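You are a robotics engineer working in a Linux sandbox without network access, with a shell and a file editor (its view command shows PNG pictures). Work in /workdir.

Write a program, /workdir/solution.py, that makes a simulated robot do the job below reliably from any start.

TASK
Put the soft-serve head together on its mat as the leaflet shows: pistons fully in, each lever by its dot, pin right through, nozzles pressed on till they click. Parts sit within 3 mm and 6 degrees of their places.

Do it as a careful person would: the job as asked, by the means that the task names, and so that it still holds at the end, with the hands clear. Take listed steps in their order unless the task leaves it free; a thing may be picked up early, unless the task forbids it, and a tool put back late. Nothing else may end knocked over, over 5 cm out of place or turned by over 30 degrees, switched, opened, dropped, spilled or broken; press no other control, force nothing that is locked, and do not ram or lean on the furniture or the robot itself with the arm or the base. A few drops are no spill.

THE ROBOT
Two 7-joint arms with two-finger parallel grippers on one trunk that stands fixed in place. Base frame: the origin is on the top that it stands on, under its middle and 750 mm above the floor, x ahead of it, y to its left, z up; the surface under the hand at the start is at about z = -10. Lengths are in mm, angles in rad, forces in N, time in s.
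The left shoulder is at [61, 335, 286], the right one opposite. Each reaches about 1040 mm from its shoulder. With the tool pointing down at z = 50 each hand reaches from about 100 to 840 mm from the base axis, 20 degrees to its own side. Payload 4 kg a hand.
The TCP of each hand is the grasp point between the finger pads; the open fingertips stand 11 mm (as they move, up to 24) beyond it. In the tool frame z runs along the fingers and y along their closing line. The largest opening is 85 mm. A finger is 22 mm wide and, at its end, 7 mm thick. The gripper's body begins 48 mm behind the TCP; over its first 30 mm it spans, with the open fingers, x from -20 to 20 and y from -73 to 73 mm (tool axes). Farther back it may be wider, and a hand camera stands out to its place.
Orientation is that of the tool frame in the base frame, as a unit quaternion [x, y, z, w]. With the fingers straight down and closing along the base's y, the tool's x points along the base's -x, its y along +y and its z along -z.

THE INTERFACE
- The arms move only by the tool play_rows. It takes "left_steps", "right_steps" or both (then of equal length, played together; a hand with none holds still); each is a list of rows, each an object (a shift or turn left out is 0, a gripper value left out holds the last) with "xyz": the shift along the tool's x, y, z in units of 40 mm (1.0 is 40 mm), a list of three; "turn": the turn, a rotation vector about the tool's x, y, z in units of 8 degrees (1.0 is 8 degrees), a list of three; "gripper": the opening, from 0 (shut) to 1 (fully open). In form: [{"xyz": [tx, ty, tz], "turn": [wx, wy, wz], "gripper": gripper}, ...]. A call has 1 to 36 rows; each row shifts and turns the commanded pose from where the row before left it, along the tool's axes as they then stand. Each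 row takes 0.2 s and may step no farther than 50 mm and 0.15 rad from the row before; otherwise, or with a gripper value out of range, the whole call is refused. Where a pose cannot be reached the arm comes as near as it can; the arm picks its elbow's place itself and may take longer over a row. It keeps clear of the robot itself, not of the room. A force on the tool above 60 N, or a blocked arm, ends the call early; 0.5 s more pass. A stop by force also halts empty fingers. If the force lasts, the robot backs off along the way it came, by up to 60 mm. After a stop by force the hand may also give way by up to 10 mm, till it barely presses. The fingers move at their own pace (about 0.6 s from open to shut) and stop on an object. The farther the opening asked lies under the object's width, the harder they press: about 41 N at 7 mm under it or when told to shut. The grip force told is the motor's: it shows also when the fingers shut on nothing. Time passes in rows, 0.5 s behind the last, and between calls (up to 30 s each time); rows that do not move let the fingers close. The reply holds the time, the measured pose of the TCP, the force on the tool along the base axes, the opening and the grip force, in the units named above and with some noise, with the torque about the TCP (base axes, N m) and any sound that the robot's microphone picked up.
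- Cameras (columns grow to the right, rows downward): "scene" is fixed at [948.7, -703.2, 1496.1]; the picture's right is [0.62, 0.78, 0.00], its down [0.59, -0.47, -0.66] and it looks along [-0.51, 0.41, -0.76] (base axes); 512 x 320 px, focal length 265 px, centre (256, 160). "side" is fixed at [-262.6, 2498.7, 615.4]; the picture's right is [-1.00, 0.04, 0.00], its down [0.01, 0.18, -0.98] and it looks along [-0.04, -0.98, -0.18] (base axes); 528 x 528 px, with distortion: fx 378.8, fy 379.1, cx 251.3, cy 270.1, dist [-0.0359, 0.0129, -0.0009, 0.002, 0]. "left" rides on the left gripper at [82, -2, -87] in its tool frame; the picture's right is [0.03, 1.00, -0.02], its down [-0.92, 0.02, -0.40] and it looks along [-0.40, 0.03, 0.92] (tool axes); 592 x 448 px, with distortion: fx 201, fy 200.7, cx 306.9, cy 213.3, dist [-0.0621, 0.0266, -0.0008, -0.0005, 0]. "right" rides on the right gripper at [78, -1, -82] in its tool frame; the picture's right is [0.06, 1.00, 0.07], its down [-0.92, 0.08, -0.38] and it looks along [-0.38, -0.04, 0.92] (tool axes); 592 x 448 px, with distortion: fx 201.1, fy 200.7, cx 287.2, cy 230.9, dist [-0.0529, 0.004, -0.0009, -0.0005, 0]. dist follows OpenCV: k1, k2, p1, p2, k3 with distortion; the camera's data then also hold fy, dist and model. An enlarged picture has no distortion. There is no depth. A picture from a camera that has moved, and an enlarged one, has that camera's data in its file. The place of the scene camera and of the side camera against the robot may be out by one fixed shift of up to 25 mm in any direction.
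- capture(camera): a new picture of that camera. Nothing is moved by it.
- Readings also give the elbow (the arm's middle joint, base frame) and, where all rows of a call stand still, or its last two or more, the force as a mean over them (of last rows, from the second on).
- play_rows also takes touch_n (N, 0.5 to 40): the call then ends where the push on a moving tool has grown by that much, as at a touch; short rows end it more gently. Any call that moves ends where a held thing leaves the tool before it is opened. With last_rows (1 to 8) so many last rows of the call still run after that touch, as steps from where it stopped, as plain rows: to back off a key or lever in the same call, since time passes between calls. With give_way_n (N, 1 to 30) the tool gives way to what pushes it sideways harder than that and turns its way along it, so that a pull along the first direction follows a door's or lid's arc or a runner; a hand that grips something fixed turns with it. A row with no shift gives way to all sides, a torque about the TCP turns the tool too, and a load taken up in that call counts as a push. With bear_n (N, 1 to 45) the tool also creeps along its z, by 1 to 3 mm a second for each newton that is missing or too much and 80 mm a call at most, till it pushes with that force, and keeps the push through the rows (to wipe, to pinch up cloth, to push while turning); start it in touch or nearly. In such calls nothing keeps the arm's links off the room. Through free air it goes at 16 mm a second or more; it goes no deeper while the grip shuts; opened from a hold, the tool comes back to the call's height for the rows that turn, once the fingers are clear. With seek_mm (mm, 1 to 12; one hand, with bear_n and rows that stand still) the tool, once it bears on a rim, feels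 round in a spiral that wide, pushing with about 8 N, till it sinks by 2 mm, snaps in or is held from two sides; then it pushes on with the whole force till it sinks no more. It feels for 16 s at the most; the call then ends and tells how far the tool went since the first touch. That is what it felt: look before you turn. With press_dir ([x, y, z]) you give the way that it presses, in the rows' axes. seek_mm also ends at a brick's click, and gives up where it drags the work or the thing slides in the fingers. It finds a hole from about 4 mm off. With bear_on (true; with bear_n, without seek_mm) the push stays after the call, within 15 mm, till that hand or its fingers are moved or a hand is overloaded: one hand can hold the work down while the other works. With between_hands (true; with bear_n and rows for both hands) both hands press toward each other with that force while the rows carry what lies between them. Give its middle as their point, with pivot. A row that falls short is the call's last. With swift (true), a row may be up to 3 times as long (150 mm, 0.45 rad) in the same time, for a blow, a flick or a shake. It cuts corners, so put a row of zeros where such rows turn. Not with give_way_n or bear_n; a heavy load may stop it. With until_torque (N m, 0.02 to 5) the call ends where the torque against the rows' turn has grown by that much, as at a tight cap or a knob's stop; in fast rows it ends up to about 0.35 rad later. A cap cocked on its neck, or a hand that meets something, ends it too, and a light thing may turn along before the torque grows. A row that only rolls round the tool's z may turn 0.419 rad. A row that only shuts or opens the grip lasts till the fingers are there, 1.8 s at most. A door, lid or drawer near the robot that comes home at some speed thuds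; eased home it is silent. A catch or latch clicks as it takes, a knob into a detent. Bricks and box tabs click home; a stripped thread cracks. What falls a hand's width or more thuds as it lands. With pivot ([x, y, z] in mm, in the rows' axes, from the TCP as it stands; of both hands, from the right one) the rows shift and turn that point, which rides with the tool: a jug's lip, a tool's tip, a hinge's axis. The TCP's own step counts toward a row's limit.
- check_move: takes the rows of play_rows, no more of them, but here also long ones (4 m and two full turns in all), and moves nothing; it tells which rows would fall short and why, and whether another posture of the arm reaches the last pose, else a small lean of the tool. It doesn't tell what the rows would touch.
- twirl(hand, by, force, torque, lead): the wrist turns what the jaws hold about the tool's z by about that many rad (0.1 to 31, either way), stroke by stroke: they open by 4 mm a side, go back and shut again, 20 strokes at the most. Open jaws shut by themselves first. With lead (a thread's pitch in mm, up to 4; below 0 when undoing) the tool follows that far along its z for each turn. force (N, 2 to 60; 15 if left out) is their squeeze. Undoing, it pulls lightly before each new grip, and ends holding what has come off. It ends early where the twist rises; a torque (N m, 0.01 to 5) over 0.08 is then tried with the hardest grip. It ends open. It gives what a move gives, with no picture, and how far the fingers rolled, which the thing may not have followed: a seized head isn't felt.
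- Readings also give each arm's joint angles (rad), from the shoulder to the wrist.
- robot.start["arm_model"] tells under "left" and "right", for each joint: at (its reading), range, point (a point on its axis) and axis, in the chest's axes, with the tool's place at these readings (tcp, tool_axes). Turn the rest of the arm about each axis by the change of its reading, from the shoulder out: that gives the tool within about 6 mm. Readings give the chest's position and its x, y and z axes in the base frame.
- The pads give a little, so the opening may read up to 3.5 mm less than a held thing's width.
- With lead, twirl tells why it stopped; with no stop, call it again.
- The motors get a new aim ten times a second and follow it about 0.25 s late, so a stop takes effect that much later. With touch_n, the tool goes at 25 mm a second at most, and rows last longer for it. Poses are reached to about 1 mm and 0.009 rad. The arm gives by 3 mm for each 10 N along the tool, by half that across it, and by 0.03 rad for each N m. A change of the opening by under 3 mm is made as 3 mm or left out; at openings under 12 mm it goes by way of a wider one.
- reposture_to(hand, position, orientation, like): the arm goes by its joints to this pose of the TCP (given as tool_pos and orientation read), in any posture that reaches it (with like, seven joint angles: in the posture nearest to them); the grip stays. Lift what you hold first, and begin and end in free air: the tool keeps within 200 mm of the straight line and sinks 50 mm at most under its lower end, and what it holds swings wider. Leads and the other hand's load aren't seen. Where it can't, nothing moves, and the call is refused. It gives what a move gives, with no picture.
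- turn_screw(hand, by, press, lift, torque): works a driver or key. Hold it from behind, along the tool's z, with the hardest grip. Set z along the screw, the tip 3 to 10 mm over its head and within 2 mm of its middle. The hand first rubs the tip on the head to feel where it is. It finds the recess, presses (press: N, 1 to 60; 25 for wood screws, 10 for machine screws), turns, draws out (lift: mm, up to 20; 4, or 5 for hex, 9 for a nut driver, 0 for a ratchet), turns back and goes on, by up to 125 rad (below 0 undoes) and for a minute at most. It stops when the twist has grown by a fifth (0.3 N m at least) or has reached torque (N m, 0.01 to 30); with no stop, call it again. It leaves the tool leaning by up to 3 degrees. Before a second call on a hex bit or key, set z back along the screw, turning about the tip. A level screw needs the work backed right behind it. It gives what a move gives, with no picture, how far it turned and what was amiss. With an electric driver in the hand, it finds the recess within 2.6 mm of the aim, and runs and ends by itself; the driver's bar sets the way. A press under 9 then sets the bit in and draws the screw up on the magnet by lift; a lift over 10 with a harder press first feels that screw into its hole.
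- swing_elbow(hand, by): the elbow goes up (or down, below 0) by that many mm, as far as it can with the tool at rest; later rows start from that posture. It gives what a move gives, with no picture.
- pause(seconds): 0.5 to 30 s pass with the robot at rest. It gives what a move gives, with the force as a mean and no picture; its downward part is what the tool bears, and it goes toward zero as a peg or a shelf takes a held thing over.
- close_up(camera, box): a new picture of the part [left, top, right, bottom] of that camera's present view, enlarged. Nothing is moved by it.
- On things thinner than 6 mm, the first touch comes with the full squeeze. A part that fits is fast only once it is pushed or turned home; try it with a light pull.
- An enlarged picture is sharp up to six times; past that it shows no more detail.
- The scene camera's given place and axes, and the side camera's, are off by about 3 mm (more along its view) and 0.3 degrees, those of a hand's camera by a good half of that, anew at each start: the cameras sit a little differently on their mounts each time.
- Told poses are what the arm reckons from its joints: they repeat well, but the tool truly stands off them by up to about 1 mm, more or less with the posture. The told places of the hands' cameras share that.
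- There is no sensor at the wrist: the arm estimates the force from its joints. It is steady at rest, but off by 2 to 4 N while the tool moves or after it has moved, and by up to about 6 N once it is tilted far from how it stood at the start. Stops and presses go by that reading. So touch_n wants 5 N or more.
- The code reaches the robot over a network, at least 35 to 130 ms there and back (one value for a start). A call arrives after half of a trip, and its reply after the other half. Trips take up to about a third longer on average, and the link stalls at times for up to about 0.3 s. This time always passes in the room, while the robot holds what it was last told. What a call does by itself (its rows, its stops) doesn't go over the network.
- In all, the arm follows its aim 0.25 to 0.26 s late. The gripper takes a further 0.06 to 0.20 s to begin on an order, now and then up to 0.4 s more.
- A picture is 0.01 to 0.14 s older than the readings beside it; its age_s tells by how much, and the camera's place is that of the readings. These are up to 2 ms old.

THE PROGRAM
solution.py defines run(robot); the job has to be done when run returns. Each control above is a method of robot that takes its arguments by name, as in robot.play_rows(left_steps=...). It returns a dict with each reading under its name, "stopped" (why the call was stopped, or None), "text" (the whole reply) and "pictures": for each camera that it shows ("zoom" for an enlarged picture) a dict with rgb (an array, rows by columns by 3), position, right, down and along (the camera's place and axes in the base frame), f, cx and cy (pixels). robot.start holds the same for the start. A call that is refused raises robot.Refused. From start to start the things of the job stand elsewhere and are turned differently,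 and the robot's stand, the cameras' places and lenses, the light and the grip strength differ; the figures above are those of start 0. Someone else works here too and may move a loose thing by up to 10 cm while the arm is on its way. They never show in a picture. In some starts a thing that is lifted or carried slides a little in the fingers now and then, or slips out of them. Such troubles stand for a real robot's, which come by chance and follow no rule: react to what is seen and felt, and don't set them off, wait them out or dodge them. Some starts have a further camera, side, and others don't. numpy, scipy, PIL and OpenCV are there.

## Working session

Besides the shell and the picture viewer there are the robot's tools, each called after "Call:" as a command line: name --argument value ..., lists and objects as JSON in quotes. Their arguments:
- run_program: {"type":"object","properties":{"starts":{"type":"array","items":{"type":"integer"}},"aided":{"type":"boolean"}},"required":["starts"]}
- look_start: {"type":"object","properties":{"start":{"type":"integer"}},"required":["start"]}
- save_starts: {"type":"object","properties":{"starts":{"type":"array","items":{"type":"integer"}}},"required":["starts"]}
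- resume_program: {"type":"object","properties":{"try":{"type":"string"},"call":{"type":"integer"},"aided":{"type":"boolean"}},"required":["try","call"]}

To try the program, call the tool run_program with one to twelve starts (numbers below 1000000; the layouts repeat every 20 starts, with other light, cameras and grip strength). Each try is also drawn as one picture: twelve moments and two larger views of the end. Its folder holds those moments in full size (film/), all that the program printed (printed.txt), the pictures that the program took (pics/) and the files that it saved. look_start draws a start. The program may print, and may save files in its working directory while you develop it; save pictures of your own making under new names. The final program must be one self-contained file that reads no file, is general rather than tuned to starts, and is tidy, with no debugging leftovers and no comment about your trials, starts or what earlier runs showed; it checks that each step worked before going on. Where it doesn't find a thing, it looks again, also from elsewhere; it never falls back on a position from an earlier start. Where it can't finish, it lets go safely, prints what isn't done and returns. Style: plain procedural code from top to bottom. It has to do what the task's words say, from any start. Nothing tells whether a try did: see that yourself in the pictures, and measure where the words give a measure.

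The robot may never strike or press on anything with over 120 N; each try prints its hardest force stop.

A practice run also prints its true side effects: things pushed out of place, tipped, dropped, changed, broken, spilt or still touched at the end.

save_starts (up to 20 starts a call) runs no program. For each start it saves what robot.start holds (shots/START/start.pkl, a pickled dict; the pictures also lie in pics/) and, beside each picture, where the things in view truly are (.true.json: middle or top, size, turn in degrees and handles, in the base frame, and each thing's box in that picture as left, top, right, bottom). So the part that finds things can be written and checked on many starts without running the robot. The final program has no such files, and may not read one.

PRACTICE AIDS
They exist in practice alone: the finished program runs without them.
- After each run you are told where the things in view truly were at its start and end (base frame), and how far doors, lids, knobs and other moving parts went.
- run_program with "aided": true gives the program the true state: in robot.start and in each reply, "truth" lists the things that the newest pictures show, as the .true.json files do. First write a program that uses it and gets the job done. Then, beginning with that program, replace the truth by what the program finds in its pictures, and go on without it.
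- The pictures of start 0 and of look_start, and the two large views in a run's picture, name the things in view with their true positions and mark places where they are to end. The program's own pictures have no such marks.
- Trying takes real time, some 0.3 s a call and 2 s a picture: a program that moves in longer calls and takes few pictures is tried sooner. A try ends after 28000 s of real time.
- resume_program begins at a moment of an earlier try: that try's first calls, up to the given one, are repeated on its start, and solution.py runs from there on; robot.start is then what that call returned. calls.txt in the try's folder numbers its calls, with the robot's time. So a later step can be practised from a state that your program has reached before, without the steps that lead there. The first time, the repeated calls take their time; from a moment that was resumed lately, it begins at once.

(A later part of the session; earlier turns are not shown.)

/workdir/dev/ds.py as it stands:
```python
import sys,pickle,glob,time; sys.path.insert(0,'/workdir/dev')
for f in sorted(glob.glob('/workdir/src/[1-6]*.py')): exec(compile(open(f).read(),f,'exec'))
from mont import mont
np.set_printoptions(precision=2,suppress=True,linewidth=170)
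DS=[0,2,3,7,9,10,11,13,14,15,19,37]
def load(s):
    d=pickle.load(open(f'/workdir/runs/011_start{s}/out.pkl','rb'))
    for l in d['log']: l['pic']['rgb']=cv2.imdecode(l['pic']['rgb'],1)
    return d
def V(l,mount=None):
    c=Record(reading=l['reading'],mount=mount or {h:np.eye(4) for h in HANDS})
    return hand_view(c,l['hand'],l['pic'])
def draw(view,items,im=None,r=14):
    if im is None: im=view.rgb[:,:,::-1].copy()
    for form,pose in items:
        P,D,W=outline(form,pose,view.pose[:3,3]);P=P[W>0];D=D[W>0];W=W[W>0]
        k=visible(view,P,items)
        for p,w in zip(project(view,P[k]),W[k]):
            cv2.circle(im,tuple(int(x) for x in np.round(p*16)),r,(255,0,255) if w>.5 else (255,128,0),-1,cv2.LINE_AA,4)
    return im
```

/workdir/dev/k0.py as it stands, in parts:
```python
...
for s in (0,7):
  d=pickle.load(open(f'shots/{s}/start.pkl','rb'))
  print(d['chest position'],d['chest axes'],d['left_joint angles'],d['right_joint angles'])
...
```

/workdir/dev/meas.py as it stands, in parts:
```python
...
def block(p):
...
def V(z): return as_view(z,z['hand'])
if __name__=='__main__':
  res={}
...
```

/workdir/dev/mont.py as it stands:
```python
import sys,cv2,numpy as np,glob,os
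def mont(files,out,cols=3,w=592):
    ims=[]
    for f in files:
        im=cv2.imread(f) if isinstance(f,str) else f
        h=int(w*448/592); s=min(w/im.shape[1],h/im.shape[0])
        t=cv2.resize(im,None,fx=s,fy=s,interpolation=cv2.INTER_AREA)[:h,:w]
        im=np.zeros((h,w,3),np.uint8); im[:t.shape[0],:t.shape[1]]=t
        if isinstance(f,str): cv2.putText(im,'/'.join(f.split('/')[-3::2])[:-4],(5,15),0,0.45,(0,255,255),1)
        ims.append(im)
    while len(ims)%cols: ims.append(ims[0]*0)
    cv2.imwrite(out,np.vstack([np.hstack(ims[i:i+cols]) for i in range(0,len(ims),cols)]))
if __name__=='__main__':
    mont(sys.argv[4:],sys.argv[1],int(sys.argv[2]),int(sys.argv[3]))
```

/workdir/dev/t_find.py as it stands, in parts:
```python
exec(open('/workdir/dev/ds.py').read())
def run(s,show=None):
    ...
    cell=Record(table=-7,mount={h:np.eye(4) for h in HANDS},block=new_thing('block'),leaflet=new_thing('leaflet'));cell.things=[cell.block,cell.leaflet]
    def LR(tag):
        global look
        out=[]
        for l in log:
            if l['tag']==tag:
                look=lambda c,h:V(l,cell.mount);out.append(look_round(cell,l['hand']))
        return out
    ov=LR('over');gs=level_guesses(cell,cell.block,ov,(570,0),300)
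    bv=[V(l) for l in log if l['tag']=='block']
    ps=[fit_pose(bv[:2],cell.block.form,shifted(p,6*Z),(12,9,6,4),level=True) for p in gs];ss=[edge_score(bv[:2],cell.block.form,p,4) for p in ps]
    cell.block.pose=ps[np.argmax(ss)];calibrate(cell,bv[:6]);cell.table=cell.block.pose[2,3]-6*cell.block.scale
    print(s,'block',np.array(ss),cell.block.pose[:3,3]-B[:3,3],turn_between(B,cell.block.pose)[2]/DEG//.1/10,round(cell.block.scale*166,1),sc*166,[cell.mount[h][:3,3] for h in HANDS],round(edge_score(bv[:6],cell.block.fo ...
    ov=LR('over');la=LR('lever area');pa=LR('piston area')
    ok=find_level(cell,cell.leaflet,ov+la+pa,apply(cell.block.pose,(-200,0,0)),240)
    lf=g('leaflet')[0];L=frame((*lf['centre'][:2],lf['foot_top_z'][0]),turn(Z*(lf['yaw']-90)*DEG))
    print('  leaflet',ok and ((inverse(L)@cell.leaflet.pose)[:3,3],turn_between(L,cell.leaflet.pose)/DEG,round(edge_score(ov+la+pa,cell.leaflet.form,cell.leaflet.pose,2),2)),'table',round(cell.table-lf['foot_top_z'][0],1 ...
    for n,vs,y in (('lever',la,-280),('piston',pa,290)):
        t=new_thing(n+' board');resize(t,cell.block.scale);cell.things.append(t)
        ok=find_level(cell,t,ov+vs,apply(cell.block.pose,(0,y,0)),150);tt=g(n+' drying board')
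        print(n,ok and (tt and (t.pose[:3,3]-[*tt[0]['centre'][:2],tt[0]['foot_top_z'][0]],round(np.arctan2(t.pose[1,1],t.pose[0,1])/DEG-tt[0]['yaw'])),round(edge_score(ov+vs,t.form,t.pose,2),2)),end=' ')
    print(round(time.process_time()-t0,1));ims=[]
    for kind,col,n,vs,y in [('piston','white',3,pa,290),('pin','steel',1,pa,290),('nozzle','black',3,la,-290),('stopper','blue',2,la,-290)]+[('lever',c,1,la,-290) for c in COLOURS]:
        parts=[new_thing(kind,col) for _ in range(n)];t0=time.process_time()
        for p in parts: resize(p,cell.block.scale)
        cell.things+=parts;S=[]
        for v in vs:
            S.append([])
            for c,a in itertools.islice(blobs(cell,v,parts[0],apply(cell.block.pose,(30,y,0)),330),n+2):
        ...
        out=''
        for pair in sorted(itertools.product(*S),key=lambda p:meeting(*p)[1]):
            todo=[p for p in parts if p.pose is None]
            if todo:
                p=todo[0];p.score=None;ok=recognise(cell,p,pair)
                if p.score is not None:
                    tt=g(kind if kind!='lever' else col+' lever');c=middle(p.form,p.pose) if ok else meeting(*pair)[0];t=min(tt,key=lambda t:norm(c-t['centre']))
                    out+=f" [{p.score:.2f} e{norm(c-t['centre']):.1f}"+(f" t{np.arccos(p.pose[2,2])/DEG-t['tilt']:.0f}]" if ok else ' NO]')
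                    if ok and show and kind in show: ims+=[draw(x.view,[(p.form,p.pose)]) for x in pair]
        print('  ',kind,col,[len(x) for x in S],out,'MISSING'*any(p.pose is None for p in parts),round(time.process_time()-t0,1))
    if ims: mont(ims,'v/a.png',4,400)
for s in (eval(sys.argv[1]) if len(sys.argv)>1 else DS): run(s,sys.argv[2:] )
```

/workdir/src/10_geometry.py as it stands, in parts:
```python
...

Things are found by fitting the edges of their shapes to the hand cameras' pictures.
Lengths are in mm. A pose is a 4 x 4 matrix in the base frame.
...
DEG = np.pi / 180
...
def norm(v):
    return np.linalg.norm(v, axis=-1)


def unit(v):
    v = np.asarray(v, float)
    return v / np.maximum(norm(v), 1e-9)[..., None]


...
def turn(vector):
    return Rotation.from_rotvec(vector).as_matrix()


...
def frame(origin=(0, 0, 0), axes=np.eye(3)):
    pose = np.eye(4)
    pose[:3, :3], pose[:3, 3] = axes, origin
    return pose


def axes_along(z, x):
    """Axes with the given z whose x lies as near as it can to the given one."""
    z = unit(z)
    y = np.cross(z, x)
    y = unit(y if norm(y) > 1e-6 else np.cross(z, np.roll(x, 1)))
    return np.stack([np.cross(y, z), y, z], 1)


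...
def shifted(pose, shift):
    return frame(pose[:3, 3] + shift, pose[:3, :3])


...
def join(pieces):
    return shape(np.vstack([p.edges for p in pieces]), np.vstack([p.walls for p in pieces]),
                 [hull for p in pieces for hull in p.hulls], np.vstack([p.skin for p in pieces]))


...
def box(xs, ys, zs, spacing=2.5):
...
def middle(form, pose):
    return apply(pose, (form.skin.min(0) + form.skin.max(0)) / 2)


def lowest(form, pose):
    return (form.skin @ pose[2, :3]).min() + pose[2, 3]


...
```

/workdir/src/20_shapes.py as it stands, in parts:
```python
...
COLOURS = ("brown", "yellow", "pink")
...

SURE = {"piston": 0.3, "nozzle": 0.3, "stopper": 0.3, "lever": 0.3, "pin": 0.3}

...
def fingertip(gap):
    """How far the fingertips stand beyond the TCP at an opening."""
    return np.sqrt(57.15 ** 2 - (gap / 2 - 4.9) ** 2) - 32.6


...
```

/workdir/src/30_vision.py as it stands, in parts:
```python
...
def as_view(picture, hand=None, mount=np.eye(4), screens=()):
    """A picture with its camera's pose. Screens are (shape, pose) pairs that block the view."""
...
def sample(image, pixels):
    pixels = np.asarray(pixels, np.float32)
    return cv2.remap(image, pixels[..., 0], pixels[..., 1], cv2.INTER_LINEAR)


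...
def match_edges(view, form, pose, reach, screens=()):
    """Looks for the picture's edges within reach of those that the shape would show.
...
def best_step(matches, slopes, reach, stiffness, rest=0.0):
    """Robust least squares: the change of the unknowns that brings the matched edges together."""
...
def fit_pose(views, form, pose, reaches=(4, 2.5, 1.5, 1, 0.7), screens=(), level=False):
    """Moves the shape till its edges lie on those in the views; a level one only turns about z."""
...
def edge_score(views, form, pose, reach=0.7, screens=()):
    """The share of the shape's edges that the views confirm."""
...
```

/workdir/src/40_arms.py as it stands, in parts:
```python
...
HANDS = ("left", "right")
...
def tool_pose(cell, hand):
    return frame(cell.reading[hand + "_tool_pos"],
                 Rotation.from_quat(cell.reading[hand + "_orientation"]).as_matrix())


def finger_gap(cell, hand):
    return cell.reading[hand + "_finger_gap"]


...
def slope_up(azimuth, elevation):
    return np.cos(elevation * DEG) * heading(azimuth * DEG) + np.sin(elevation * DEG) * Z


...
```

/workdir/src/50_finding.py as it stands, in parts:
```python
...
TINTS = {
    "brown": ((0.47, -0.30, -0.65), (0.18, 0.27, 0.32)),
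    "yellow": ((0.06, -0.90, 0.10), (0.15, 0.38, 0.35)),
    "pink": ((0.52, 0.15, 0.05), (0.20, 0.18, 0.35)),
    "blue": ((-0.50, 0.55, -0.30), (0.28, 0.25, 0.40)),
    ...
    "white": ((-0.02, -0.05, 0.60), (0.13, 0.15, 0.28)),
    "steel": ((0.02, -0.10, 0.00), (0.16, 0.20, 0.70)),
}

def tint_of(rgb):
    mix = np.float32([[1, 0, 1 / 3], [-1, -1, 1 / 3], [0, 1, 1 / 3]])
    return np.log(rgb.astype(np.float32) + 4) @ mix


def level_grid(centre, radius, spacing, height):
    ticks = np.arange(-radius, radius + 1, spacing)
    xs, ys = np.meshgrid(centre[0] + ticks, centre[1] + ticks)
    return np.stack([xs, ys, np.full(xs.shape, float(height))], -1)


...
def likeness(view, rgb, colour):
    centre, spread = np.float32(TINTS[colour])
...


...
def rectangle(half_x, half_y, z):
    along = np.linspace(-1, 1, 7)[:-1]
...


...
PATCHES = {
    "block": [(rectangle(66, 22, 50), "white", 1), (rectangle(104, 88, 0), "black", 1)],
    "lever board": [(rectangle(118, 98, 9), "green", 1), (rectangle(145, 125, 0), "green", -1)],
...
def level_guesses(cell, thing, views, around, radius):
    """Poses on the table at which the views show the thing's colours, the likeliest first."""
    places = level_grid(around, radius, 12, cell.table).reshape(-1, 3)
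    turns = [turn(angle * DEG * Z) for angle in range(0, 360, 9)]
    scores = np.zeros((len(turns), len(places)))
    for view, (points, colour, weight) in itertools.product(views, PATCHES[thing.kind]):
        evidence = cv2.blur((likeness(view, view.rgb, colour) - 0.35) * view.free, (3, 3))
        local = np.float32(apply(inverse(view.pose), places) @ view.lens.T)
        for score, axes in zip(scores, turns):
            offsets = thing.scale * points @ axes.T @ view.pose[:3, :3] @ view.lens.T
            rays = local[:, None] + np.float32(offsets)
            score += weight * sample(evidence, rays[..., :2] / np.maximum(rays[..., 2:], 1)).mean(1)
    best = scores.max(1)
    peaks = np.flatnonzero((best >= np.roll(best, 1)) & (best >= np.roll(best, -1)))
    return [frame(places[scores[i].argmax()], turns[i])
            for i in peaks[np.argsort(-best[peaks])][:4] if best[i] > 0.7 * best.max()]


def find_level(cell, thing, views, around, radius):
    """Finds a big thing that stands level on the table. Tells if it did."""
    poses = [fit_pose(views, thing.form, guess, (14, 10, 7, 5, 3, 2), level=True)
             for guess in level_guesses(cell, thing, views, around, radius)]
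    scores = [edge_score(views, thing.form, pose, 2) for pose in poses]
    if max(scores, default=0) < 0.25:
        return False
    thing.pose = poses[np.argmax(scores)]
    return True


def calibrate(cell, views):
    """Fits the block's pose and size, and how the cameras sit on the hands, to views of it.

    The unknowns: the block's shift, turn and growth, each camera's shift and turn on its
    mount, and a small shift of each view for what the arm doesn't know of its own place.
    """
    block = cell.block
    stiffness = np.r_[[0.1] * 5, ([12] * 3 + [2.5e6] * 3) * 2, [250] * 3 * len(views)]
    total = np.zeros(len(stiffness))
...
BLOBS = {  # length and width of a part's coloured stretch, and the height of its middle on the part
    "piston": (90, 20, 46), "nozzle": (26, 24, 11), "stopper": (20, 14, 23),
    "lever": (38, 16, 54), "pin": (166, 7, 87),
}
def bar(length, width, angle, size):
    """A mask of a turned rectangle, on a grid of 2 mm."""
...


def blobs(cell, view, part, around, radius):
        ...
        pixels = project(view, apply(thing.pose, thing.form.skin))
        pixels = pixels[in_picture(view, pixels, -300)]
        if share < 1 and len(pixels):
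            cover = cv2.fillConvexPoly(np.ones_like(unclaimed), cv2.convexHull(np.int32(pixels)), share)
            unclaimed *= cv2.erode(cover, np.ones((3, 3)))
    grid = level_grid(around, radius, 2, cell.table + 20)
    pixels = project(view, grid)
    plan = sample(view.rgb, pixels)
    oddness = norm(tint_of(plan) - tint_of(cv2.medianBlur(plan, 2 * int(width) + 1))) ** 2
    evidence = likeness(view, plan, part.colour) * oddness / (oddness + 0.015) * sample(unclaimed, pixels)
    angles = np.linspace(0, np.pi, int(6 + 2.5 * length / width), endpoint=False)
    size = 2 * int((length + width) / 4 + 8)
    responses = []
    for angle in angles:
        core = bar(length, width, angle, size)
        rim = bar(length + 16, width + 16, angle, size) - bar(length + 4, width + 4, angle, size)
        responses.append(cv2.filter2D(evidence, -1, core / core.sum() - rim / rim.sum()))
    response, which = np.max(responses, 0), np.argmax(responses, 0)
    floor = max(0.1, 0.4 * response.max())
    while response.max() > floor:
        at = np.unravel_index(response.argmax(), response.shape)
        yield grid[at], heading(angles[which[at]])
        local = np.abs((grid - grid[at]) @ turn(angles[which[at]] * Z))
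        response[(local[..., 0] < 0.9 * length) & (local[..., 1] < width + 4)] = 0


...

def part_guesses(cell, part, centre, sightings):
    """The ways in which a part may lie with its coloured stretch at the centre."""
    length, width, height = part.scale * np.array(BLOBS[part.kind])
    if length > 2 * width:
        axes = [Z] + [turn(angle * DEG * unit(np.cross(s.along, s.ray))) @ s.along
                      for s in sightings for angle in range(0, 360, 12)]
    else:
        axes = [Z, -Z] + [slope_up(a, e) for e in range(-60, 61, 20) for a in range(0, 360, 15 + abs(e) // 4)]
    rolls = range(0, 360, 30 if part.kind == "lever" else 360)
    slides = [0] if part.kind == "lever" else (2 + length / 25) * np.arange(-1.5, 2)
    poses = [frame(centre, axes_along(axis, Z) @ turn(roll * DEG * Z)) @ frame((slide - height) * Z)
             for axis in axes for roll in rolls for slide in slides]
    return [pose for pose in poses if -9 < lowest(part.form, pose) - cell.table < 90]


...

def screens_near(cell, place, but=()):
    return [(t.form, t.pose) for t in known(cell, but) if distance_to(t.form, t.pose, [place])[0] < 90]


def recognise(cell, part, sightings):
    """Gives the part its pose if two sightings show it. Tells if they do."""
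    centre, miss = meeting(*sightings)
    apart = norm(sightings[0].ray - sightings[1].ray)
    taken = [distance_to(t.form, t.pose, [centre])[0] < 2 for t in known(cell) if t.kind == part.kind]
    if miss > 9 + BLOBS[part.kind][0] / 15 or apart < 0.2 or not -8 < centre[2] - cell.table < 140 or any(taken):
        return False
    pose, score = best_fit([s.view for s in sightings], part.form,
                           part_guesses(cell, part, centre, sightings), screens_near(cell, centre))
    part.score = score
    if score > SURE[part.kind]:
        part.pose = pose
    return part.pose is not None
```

View /workdir/v/a.png

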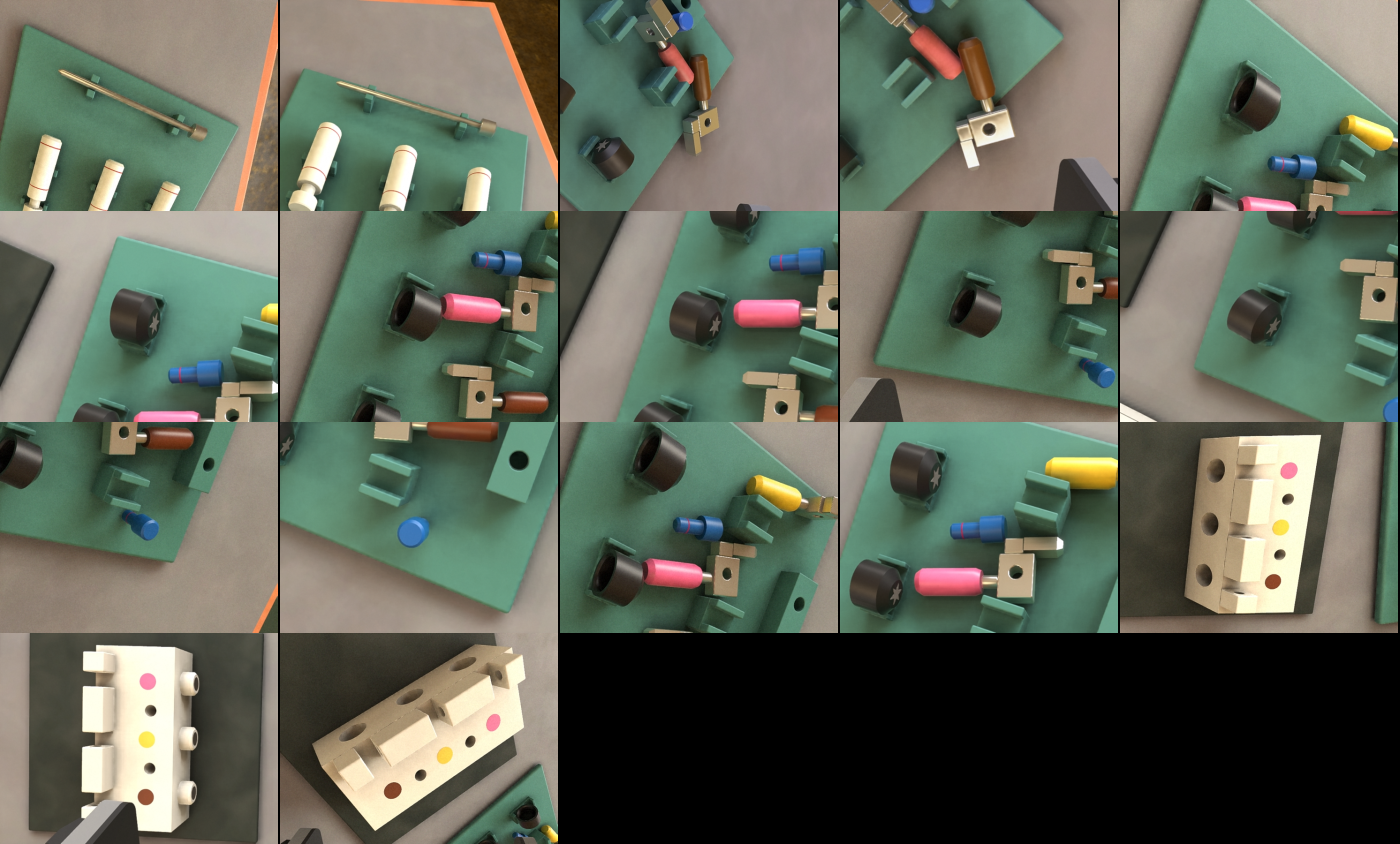

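```bash
cd /workdir && python - <<'E'
p='src/50_finding.py';s=open(p).read()
s=s.replace('''    "steel": ((0.02, -0.10, 0.00), (0.16, 0.20, 0.70)),
''','''    "steel": ((0.02, -0.18, 0.00), (0.22, 0.30, 0.70)),
    "grey": ((0.00, 0.00, -0.05), (0.12, 0.12, 0.40)),
    "mat": ((-0.04, -0.09, -0.85), (0.12, 0.14, 0.35)),
''')
s=s.replace('''"brown": ((0.47, -0.30, -0.65), (0.18, 0.27, 0.32))''','''"brown": ((0.47, -0.35, -0.70), (0.20, 0.35, 0.35))''')
s=s.replace('''"pink": ((0.52, 0.15, 0.05), (0.20, 0.18, 0.35))''','''"pink": ((0.55, 0.13, 0.00), (0.22, 0.22, 0.35))''')
s=s.replace('(rectangle(104, 88, 0), "black", 1)','(rectangle(104, 88, 0) + 10 * Y, "mat", 1)').replace('rectangle(66, 22, 50)','rectangle(72, 30, 52)')
s=s.replace('''    oddness = norm(tint_of(plan) - tint_of(cv2.medianBlur(plan, 2 * int(width) + 1))) ** 2
    evidence = likeness(view, plan, part.colour) * oddness / (oddness + 0.015) * sample(unclaimed, pixels)
''','''    ground = cv2.medianBlur(plan, 2 * int(width) + 5)
    oddness = norm(tint_of(plan) - tint_of(ground)) ** 2
    alike = likeness(view, plan, part.colour)
    rivals = sum(likeness(view, plan, colour) for colour in COLOURS if colour != part.colour)
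    evidence = alike ** 2 / (alike + rivals + 0.01) * oddness / (oddness + 0.015) * sample(unclaimed, pixels)
    evidence *= np.minimum(1, 3 * sum(likeness(view, ground, colour) for colour in ("grey", "green", "mat")))
''')
s=s.replace('''        responses.append(cv2.filter2D(evidence, -1, core / core.sum() - rim / rim.sum()))''','''        ends = bar(length + 26, width, angle, size) - bar(length + 8, width, angle, size)
        responses.append(cv2.filter2D(evidence, -1, core / core.sum() - rim / rim.sum() - 0.6 * ends / ends.sum()))''')
s=s.replace("floor = max(0.1, 0.4 * response.max())","floor = max(0.08, 0.35 * response.max())")
i=s.index("def part_guesses(");j=s.index("def screens_near(")
s=s[:i]+'''def rolls_of(part, step):
    return [turn(roll * DEG * Z) for roll in range(0, 360, step if part.kind == "lever" else 360)]


def part_guesses(part, centre, sightings):
    """The ways in which a part may lie with its coloured stretch at the centre."""
    length, width, height = part.scale * np.array(BLOBS[part.kind])
    if length > 2 * width:
        axes = [Z] + [turn(angle * DEG * unit(np.cross(s.along, s.ray))) @ s.along
                      for s in sightings for angle in range(0, 360, 15)]
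    else:
        axes = [Z, -Z] + [slope_up(a, e) for e in range(-60, 61, 20) for a in range(0, 360, 15 + abs(e) // 4)]
    return [frame(centre, axes_along(axis, Z) @ roll) @ frame(-height * Z)
            for axis in axes for roll in rolls_of(part, 30)]


def look_alikes(part, pose):
    """Poses that might be mistaken for this one: slid along it, rolled, or end for end."""
    height = part.scale * BLOBS[part.kind][2]
    slides = np.arange(-2 - height // 15, 3 + height // 15) * 2.5
    return [pose @ frame((height + slide) * Z, flip @ roll) @ frame(-height * Z)
            for flip in (np.eye(3), turn(np.pi * X)) for roll in rolls_of(part, 20) for slide in slides]


def best_fit(views, form, poses, reach, count, screens=(), level=False):
    """Fits ever fewer of the guessed poses ever more closely. Gives the best one."""
    for keep, shares in ((count, (1, 0.8)), (count // 3 + 1, (0.6, 0.45)), (count // 8 + 1, (0.3, 0.2))):
        poses = sorted(poses, key=lambda pose: -edge_score(views, form, pose, reach * shares[0]))
        poses = [fit_pose(views, form, pose, reach * np.array(shares), screens * (keep < 9), level)
                 for pose in poses[:keep]]
    return max(poses, key=lambda pose: edge_score(views, form, pose, 0.18 * reach, screens))


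'''+s[j:]
s=s.replace('''    pose, score = best_fit([s.view for s in sightings], part.form,
                           part_guesses(cell, part, centre, sightings), screens_near(cell, centre))
''','''    views, screens = [s.view for s in sightings], screens_near(cell, centre)
    guesses = [g for g in part_guesses(part, centre, sightings) if lowest(part.form, g) > cell.table - 12]
    if not guesses:
        return False
    pose = best_fit(views, part.form, guesses, 5, 56, screens)
    pose = best_fit(views, part.form, look_alikes(part, pose), 3.5, 24, screens)
    score = edge_score(views, part.form, pose, 0.7, screens)
''')
i=s.index("    poses = [fit_pose(views, thing.form, guess");j=s.index("def calibrate(")
s=s[:i]+'''    guesses = [shifted(guess, shift) for guess in level_guesses(cell, thing, views, around, radius)
               for shift in level_grid((0, 0), 12, 12, 0).reshape(-1, 3)]
    pose = best_fit(views, thing.form, guesses, 11, 16, level=True)
    if edge_score(views, thing.form, pose, 2) > SURE[thing.kind]:
        thing.pose = pose
    return thing.pose is not None


'''+s[j:]
s=s.replace("if best[i] > 0.7 * best.max()]","if best[i] >= best.max() - 0.3 * abs(best.max())]")
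open(p,'w').write(s)
p='src/20_shapes.py';s=open(p).read()
s=s.replace('"lever": 0.3, "pin": 0.3}','"lever": 0.3, "pin": 0.3,\n        "block": 0.15, "lever board": 0.15, "piston board": 0.15, "leaflet": 0.3}')
open(p,'w').write(s)
p='dev/t_find.py';s=open(p).read()
i=s.index("    ps=[fit_pose(bv[:2]");j=s.index("calibrate(cell,bv[:6])")
s=s[:i]+"    ss=find_level(cell,cell.block,ov,(570,0),300),edge_score(ov,cell.block.form,cell.block.pose,2);"+s[j:]
s=s.replace("gs=level_guesses(cell,cell.block,ov,(570,0),300)","")
s=s.replace('''                    if ok and show''','''                    if kind!='lever':
                        vs_=[x.view for x in pair];axs=[Z] if t['tilt']<10 else [slope_up(t['yaw']+a,e) for a in(90,-90) for e in {90-t['tilt'],t['tilt']-90}]
                        ps=[fit_pose(vs_,p.form,frame(t['centre'],axes_along(a,X))@frame(-middle(p.form,np.eye(4))),(3,2,1.5,1,.7,.7)) for a in axs];pb=max(ps,key=lambda q:edge_score(vs_,p.form,q))
                        if not ok or norm(pb[:3,2]-p.pose[:3,2])>.12 or norm(pb[:3,3]-p.pose[:3,3])>2: out+=f'!!truth {edge_score(vs_,p.form,pb):.2f}'
                    if ok and show''')
s=s.replace("print('  ',kind,col,[len(x) for x in S],out,'MISSING'*any(p.pose is None for p in parts),round(time.process_time()-t0,1))","print(' ',kind[:3],*[len(x) for x in S],out,'MISSING'*any(p.pose is None for p in parts),f'{time.process_time()-t0:.0f}s',end='')")
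s=s.replace("    if ims: mont","    print()\n    if ims: mont")
s=s.replace("    print('  leaflet',","    if not ok or abs(norm(L[:3,3]-cell.leaflet.pose[:3,3])-95)>6: print('  leaflet',").replace("        print(n,ok and","        if not ok or (tt and (norm(t.pose[:2,3]-tt[0]['centre'][:2])>3 or abs(np.arctan2(t.pose[1,1],t.pose[0,1])/DEG-tt[0]['yaw'])>3)): print(n,ok and")
open(p,'w').write(s)
E
export OMP_NUM_THREADS=1 OPENBLAS_NUM_THREADS=1; (python dev/t_find.py "DS[:6]" > /tmp/a.txt 2>&1 &  python dev/t_find.py "DS[6:]" > /tmp/b.txt 2>&1; wait); cat /tmp/a.txt /tmp/b.txt | sed 's/np.float64//g;s/array//g'
```

```text
0 block [1.   0.43] [-0.29 -0.37 -1.27] 0.4 159.7 159.0 [([ 0.21, -1.78,  0.97]), ([ 2.21,  0.12, -1.61])] 0.72
7.4
  pis 4 4  [0.71 e1.8 t-0] [0.68 e1.5 t0] [0.72 e1.7 t0]  4s  pin 3 3  [0.47 e5.2 t2]!!truth 0.45  2s  noz 5 5  [0.58 e2.7 t0] [0.58 e2.5 t-0] [0.58 e3.0 t1]  2s  sto 2 2  [0.66 e3.3 t2] [0.52 e3.8 t0]  2s  lev 1 1  [0.46 e2.3 t0]  4s  lev 1 1  [0.51 e4.7 t-0]  5s  lev 1 1  [0.56 e1.8 t-0]  5s
2 block [1.   0.24] [ 0.37 -0.47  0.26] -0.5 177.9 178.0 [([-2.75,  0.43,  0.39]), ([ 1.44,  0.02, -0.86])] 0.76
7.2
  pis 3 5  [0.60 e0.9 t0] [0.40 e10.4 t18]!!truth 0.60 [0.60 e1.3 t0]  3s  pin 3 3  [0.52 e398.5 t-1]!!truth 0.42  1s  noz 5 5  [0.63 e0.7 t1] [0.65 e0.8 t-0] [0.61 e1.0 t-0]  2s  sto 2 2  [0.72 e1.2 t3] [0.61 e1.1 t0]  2s  lev 1 1  [0.64 e0.8 t-0]  4s  lev 1 1  [0.52 e0.9 t-0]  4s  lev 2 1  [0.61 e1.3 t0]  5s
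3 block [1.   0.46] [-0.33 -0.33  1.16] -0.2 169.7 170.0 [([ 1.72, -0.13,  1.12]), ([-1.47, -0.39,  1.53])] 0.7
7.2
  pis 3 3  [0.60 e3.3 t1]!!truth 0.56 [0.59 e4.2 t2]!!truth 0.56 [0.60 e2.6 t1]!!truth 0.61  4s  pin 2 3  [0.50 e1.1 t-0]  2s  noz 5 5  [0.55 e0.6 t5] [0.55 e0.5 t1] [0.60 e0.6 t0]  2s  sto 2 2  [0.56 e1.0 t1] [0.52 e1.4 t1]  2s  lev 2 1  [0.46 e1.3 t1]  4s  lev 1 1  [0.50 e1.0 t1]  4s  lev 1 1  [0.56 e1.1 t0]  5s
7 block [1.   0.55] [ 1.4  -0.05 -0.68] -0.4 166.0 166.0 [([ 2.3 , -0.06, -1.55]), ([ 0.74, -1.51, -2.07])] 0.72
6.9
  pis 3 3  [0.52 e0.7 t-0] [0.69 e0.8 t-0] [0.45 e6.6 t-2]!!truth 0.57  4s  pin 3 3  [0.49 e1.3 t0]  2s  noz 5 5  [0.54 e1.6 t-2] [0.57 e2.3 t1] [0.58 e1.6 t-1]  2s  sto 2 2  [0.56 e1.4 t1] [0.58 e2.4 t4]  2s  lev 1 1  [0.58 e1.3 t-0]  4s  lev 1 1  [0.53 e2.6 t0]  4s  lev 1 1  [0.50 e1.5 t-0]  4s
9 block [1.   0.37] [ 1.05 -0.4  -1.59] 0.2 172.7 172.0 [([ 0.64,  1.55, -0.76]), ([ 0.92, -1.01,  3.7 ])] 0.74
6.7
  pis 3 3  [0.68 e1.2 t0] [0.60 e1.4 t0] [0.65 e1.0 t0]  4s  pin 3 3  [0.29 e139.1 NO]!!truth 0.49 MISSING 2s  noz 5 5  [0.62 e2.3 t0] [0.57 e1.7 t1] [0.56 e1.7 t1]  2s  sto 2 2  [0.60 e2.5 t1] [0.57 e2.5 t1]  2s  lev 1 1  [0.61 e2.2 t-0]  5s  lev 1 1  [0.55 e3.1 t-0]  5s  lev 1 1  [0.63 e2.4 t-0]  5s
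10 block [1.   0.61] [ 0.32  0.25 -0.73] 0.3 166.8 167.0 [([ 0.5 ,  0.29, -3.  ]), ([ 1.07, -0.24,  0.29])] 0.76
7.0
  pis 3 4  [0.57 e0.9 t0] [0.54 e0.7 t0] [0.55 e0.5 t-0]  4s  pin 3 3  [0.44 e0.7 t-0]  2s  noz 5 5  [0.53 e1.8 t-0] [0.57 e1.3 t-0] [0.15 e151.9 NO]!!truth 0.63 [0.59 e1.3 t2]  3s  sto 2 2  [0.55 e2.8 t14]!!truth 0.51 [0.58 e2.3 t1]  2s  lev 1 1  [0.60 e2.4 t-0]  5s  lev 1 1  [0.55 e2.8 t-0]  5s  lev 1 2  [0.63 e1.7 t-0]  5s
11 block [1.   0.44] [ 0.4   0.22 -1.67] 0.3 161.0 161.0 [([-0.07, -0.04, -1.12]), ([ 0.94,  0.41, -2.3 ])] 0.73
7.3
  pis 4 3  [0.71 e1.7 t0] [0.67 e2.1 t0] [0.69 e1.7 t0]  4s  pin 3 3  [0.47 e2.9 t-0]  2s  noz 5 5  [0.56 e1.1 t-3] [0.61 e1.5 t0] [0.30 e115.1 t-63]!!truth 0.47  2s  sto 2 2  [0.58 e0.7 t1] [0.54 e1.4 t0]  2s  lev 1 1  [0.43 e1.1 t1]  4s  lev 1 2  [0.60 e1.6 t0]  5s  lev 1 2  [0.57 e1.3 t-1]  5s
13 block [1.   0.37] [  1.93   4.76 -14.2 ] -0.5 161.1 155.0 [([1.24, 0.62, 0.08]), ([ 1.14, -0.71,  1.21])] 0.3
lever ((([ 1.07, -3.08, -6.98]), -1), (0.22)) 7.5
  pis 3 3  [0.39 e4.1 t5] [0.36 e7.6 t0] [0.30 e22.0 t21]!!truth 0.33  4s  pin 3 3  MISSING 1s  noz 5 5  [0.33 e113.9 t-19]!!truth 0.42 [0.44 e3.2 t-57]!!truth 0.44 [0.41 e3.1 t5]  2s  sto 2 2  [0.25 e9.5 NO]!!truth 0.19 [0.34 e2.1 t3] MISSING 2s  lev 3 1  [0.34 e3.8 t3]  5s  lev 2 3  [0.28 e376.9 NO] [0.22 e95.0 NO] [0.33 e2.9 t-1]  13s  lev 1 1  [0.34 e2.6 t-0]  5s
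14 block [1.  0.3] [ 0.2  -0.06 -0.88] 0.3 154.6 154.0 [([ 0.13,  0.55, -0.04]), ([-0.24, -0.23, -0.68])] 0.76
7.6
  pis 4 3  [0.79 e0.7 t-0] [0.76 e0.5 t-0] [0.77 e1.2 t-0]  4s  pin 3 3  [0.48 e1.2 t1]  2s  noz 5 5  [0.60 e1.1 t1] [0.63 e0.9 t0] [0.56 e0.8 t0]  2s  sto 2 2  [0.45 e3.6 t14]!!truth 0.51 [0.57 e1.1 t0]  2s  lev 3 1  [0.55 e0.7 t-1]  5s  lev 1 1  [0.56 e0.8 t-0]  5s  lev 2 1  [0.56 e1.4 t-0]  4s
15 block [1.   0.52] [-0.28  0.   -0.15] -0.5 163.0 163.0 [([-1.72, -0.25,  1.59]), ([ 1.46, -1.01, -4.37])] 0.75
7.3
  pis 3 3  [0.55 e1.0 t0] [0.68 e1.7 t-0] [0.77 e0.7 t-0]  4s  pin 3 3  [0.47 e325.0 t-3]!!truth 0.57  2s  noz 5 5  [0.61 e1.0 t-0] [0.58 e1.1 t1] [0.53 e0.9 t2]  2s  sto 2 2  [0.65 e1.7 t0] [0.55 e1.2 t1]  2s  lev 1 1  [0.58 e1.6 t0]  4s  lev 1 2  [0.61 e0.8 t1]  4s  lev 1 1  [0.52 e0.9 t-0]  5s
19 block [1.   0.54] [-0.43 -0.07  0.51] -0.4 168.3 168.0 [([ 0.06, -0.09, -0.09]), ([-0.14,  0.12,  1.38])] 0.74
7.1
  pis 4 4  [0.75 e1.1 t-0] [0.73 e0.6 t0] [0.67 e0.8 t0]  4s  pin 3 3  MISSING 1s  noz 5 5  [0.69 e1.3 t0] [0.61 e1.5 t-0] [0.61 e0.6 t0]  3s  sto 2 2  [0.63 e1.1 t1] [0.64 e0.9 t0]  2s  lev 1 1  [0.60 e1.3 t-1]  5s  lev 2 1  [0.63 e1.2 t-0]  4s  lev 1 1  [0.65 e1.1 t-1]  4s
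37 block [1.   0.38] [-0.54  0.42 -0.8 ] 0.0 160.9 160.0 [([1.12, 1.39, 0.78]), ([-0.17,  0.07,  2.81])] 0.44
7.3
  pis 4 3  [0.49 e1.0 t-0] [0.48 e1.3 t-1] [0.45 e2.0 t-1]  4s  pin 2 3  [0.32 e130.5 t-35]!!truth 0.43  2s  noz 5 5  [0.36 e6.1 t-60]!!truth 0.35 [0.38 e8.3 t-33]!!truth 0.37 [0.44 e9.8 t2]!!truth 0.32  3s  sto 2 2  [0.34 e5.9 t7]!!truth 0.30 MISSING 1s  lev 1 1  [0.39 e4.9 t-1]  3s  lev 2 3  [0.35 e2.8 t1]  4s  lev 1 1  [0.34 e6.8 t-4]  4s
```

```bash
cd /workdir && export OMP_NUM_THREADS=1 OPENBLAS_NUM_THREADS=1; python - <<'E'
exec(open('dev/ds.py').read())
d=load(10);ims=[]
for l in d['log']:
    if l['tag'] in ('leaflet',):
        v=V(l);c=Record(reading=l['reading']);T=tool_pose(c,l['hand']);print(finger_gap(c,l['hand']))
        half=42.6;tip=fingertip(85.2)
        F=join([box((-11, 11), (s * half, s * (half + 7.5)), (tip - 38, tip)) for s in (-1,1)])
        ims+=[draw(v,[(F,T)])]
print(l['pic'].keys(),l['pic']['right'],l['pic']['position'],l['reading'])
d=pickle.load(open('dev/g1.pkl','rb'))
for z in d['own'][:2]: ims.append(z['rgb'][:,:,::-1])
mont([np.uint8(255*(i/255.)**.55) for i in ims],'v/a.png',2,592)
E
```

```text
85.2
85.2
dict_keys(['position', 'right', 'down', 'along', 'f', 'cx', 'cy', 'age_s', 'rgb']) [ 0.85 -0.51 -0.13] [559.4  44.8 326.1] {'stopped': None, 'time_s': 63.2, 'left_tool_pos': [567.9, 278.7, 241.5], 'left_orientation': [0.951, 0.263, 0.127, 0.106], 'left_wrist_force': [-0.4, -0.4, 1.2], 'left_ft_torque': [0.0, -0.1, 0.13], 'left_finger_gap': 85.2, 'left_gripper_force': 0.0, 'left_joint angles': [0.019, 0.337, 0.0, 1.726, -0.183, 0.78, -0.449], 'left_elbow': [199.0, 333.1, 683.0], 'right_tool_pos': [539.4, 68.0, 212.8], 'right_orientation': [0.813, 0.405, 0.311, -0.28], 'right_wrist_force': [1.3, -0.2, -0.6], 'right_ft_torque':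 [0.0, 0.05, 0.13], 'right_finger_gap': 85.2, 'right_gripper_force': 0.0, 'right_joint angles': [0.405, 0.548, -0.031, 1.85, -1.489, 0.543, 1.775], 'right_elbow': [263.8, -249.1, 644.9], 'chest position': [-0.0, -0.0, 285.8], 'chest axes': [[1.0, 0.0, 0.0], [0.0, 1.0, 0.0], [0.0, 0.0, 1.0]], 'head pan, tilt': [-0.117, 0.862]}
```

View /workdir/v/a.png

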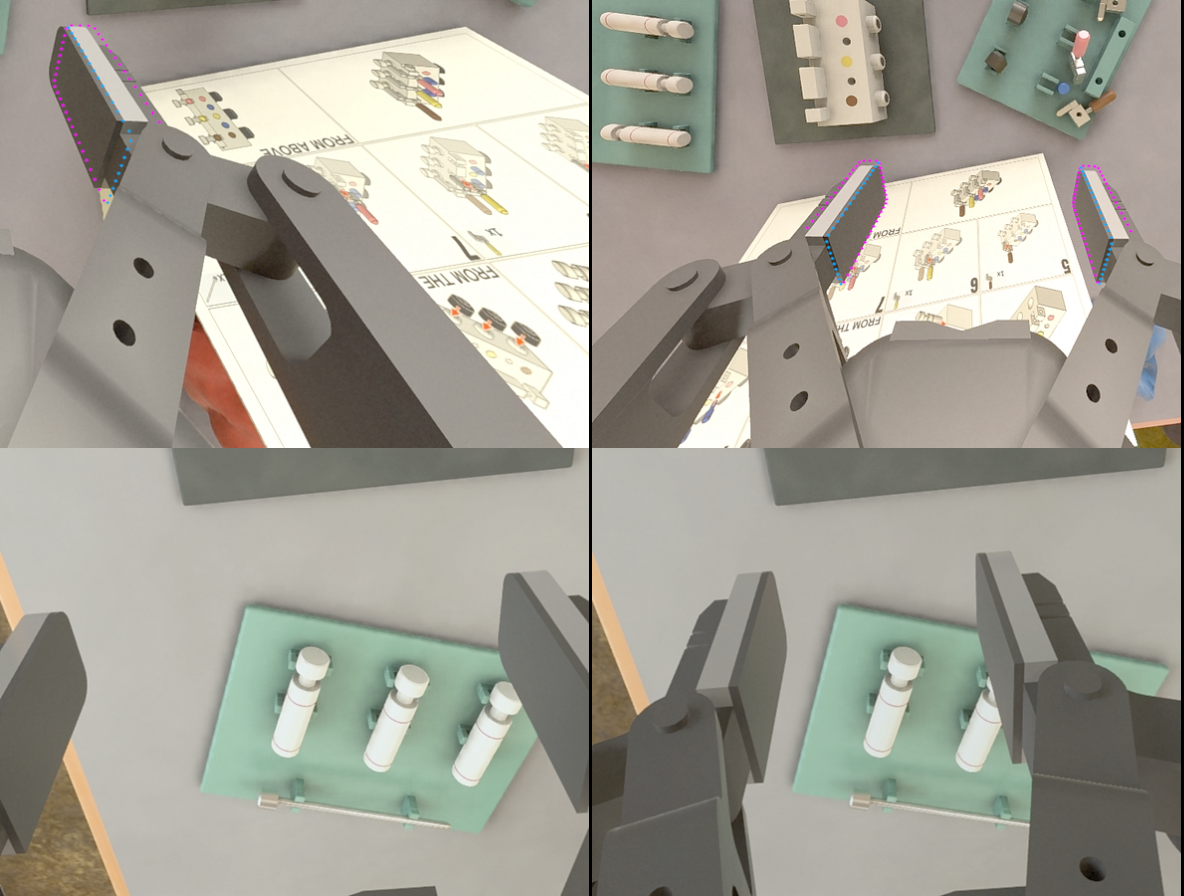

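```bash
cd /workdir && export OMP_NUM_THREADS=1 OPENBLAS_NUM_THREADS=1; cat > dev/t_pad.py <<'E'
exec(open('/workdir/dev/ds.py').read())
import os
def pads(half=42.6,tip=10.4,th=7.5,ln=37.5):
    F=join([box((-11, 11), (s * half, s * (half + th)), (tip - ln, tip),1.5) for s in (-1,1)])
    e=F.edges;F.edges=e[~((np.abs(e[:,0])>6)&(e[:,2]>tip-5))&~((np.abs(e[:,1])>half+7)&(e[:,2]<0))]
    return F
def fit(v,T,F):
    v.screens=[];P=T.copy()
    for reach in (3.5,2.5,1.5,1,0.7,.7):
        m=match_edges(v,F,P,reach);P=shifted(P,best_step([m],[m.sideways],reach,[.3]*3))
    return -(P[:3,3]-T[:3,3])@v.pose[:3,:3],edge_score([v],F,P)
if __name__=='__main__':
  F=pads();A=[]
  for s in DS:
    d=load(s)
    for h in HANDS:
        R=[fit(V(l),tool_pose(Record(reading=l['reading']),h),F) for l in d['log'] if l['hand']==h and l['tag'] in('over','lever area','piston area')]
        print(s,h,*[r[0] for r in R],np.array([r[1] for r in R]));A.append(np.median([r[0] for r in R],0))
  for s in os.listdir('shots'):
    if not os.path.exists(f'shots/{s}/start.pkl') or int(s) in DS: continue
    st=pickle.load(open(f'shots/{s}/start.pkl','rb'))
    for h in HANDS: A.append(fit(as_view(st['pictures'][h]),tool_pose(Record(reading=st),h),F)[0])
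  A=np.array(A);print(len(A),A.mean(0),np.median(A,0),A.std(0),np.abs(A).max(0));print(list(st['pictures'][h]['right']))
E
python dev/t_pad.py
```

```text
0 left [-1.46 -1.17  0.39] [-1.04 -1.04  0.34] [-1.16 -0.94 -0.07] [0.61 0.49 0.59]
0 right [ 1.07  0.72 -2.12] [ 1.6   0.85 -1.74] [ 1.31  0.   -2.67] [0.58 0.62 0.49]
2 left [-3.06  0.57  0.07] [-3.24  0.55 -0.12] [-3.32  0.86 -0.1 ] [0.61 0.64 0.62]
2 right [ 1.59  0.42 -1.31] [ 1.48  0.48 -1.48] [ 1.52  0.44 -1.23] [0.59 0.64 0.61]
3 left [ 2.31 -0.56  1.2 ] [ 1.93 -0.24  0.84] [ 1.9  -0.36  1.01] [0.6  0.56 0.63]
3 right [-0.7  -0.09  1.83] [-0.52  0.18  1.99] [-1.1  -0.44  1.56] [0.52 0.63 0.42]
7 left [ 2.    1.47 -2.18] [ 2.38  0.53 -3.21] [ 2.59  1.4  -3.1 ] [0.61 0.35 0.57]
7 right [ 0.81 -0.49 -3.66] [ 0.87 -0.44 -3.29] [ 0.56 -0.73 -3.35] [0.53 0.57 0.46]
9 left [-0.02  2.81 -1.18] [ 0.65  2.7  -1.53] [ 0.68  2.47 -1.41] [0.62 0.59 0.63]
9 right [ 0.54 -0.35  3.83] [ 0.37 -0.07  3.89] [ 0.45 -0.42  3.58] [0.62 0.63 0.6 ]
10 left [ 0.68  1.08 -3.81] [ 0.82  0.76 -3.85] [ 0.37  0.74 -3.85] [0.63 0.67 0.56]
10 right [ 0.37 -0.19 -0.95] [ 0.54  0.01 -0.63] [ 0.54  0.12 -0.99] [0.61 0.64 0.45]
11 left [ 0.19  1.97 -2.08] [ 0.31  2.04 -1.99] [ 0.6   1.94 -2.44] [0.68 0.51 0.66]
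11 right [ 0.35  1.47 -3.95] [ 0.16  1.31 -3.87] [ 0.09  1.38 -3.85] [0.62 0.6  0.57]
13 left [-1.45  1.69  0.78] [-1.28  1.47  0.28] [-1.54  1.82  0.38] [0.63 0.57 0.61]
13 right [-0.11  1.14  0.96] [-0.34  1.33  0.59] [0.14 1.09 1.  ] [0.61 0.64 0.48]
14 left [-0.2   1.79 -0.94] [ 0.23  2.16 -1.14] [ 0.17  1.96 -1.13] [0.56 0.51 0.57]
14 right [-0.7   1.17 -1.51] [-0.77  0.74 -1.3 ] [-0.67  0.74 -1.36] [0.59 0.54 0.55]
15 left [-2.53  0.18  0.99] [-2.39 -0.28  1.26] [-2.23 -0.16  1.15] [0.6  0.6  0.48]
15 right [ 1.08 -0.73 -5.75] [ 1.53 -0.6  -5.47] [ 2.06 -0.14 -3.4 ] [0.59 0.61 0.4 ]
19 left [ 0.29 -0.07 -0.06] [ 0.55 -0.27  0.07] [ 0.44  0.08 -0.1 ] [0.62 0.58 0.61]
19 right [0.71 0.04 1.2 ] [0.41 0.02 1.37] [0.44 0.51 1.32] [0.62 0.63 0.54]
37 left [-2.28  0.41 -4.26] [-2.46  0.4  -4.1 ] [-2.83  0.16 -4.48] [0.64 0.64 0.65]
37 right [-0.13  0.5   3.3 ] [0.1  0.42 2.96] [-0.14  0.61  3.47] [0.57 0.62 0.62]
58 [-0.07  0.46 -0.76] [-0.12  0.48 -0.94] [1.19 1.02 2.17] [3.24 2.7  5.47]
[np.float64(0.0965), np.float64(0.9953), np.float64(0.0123)]
```

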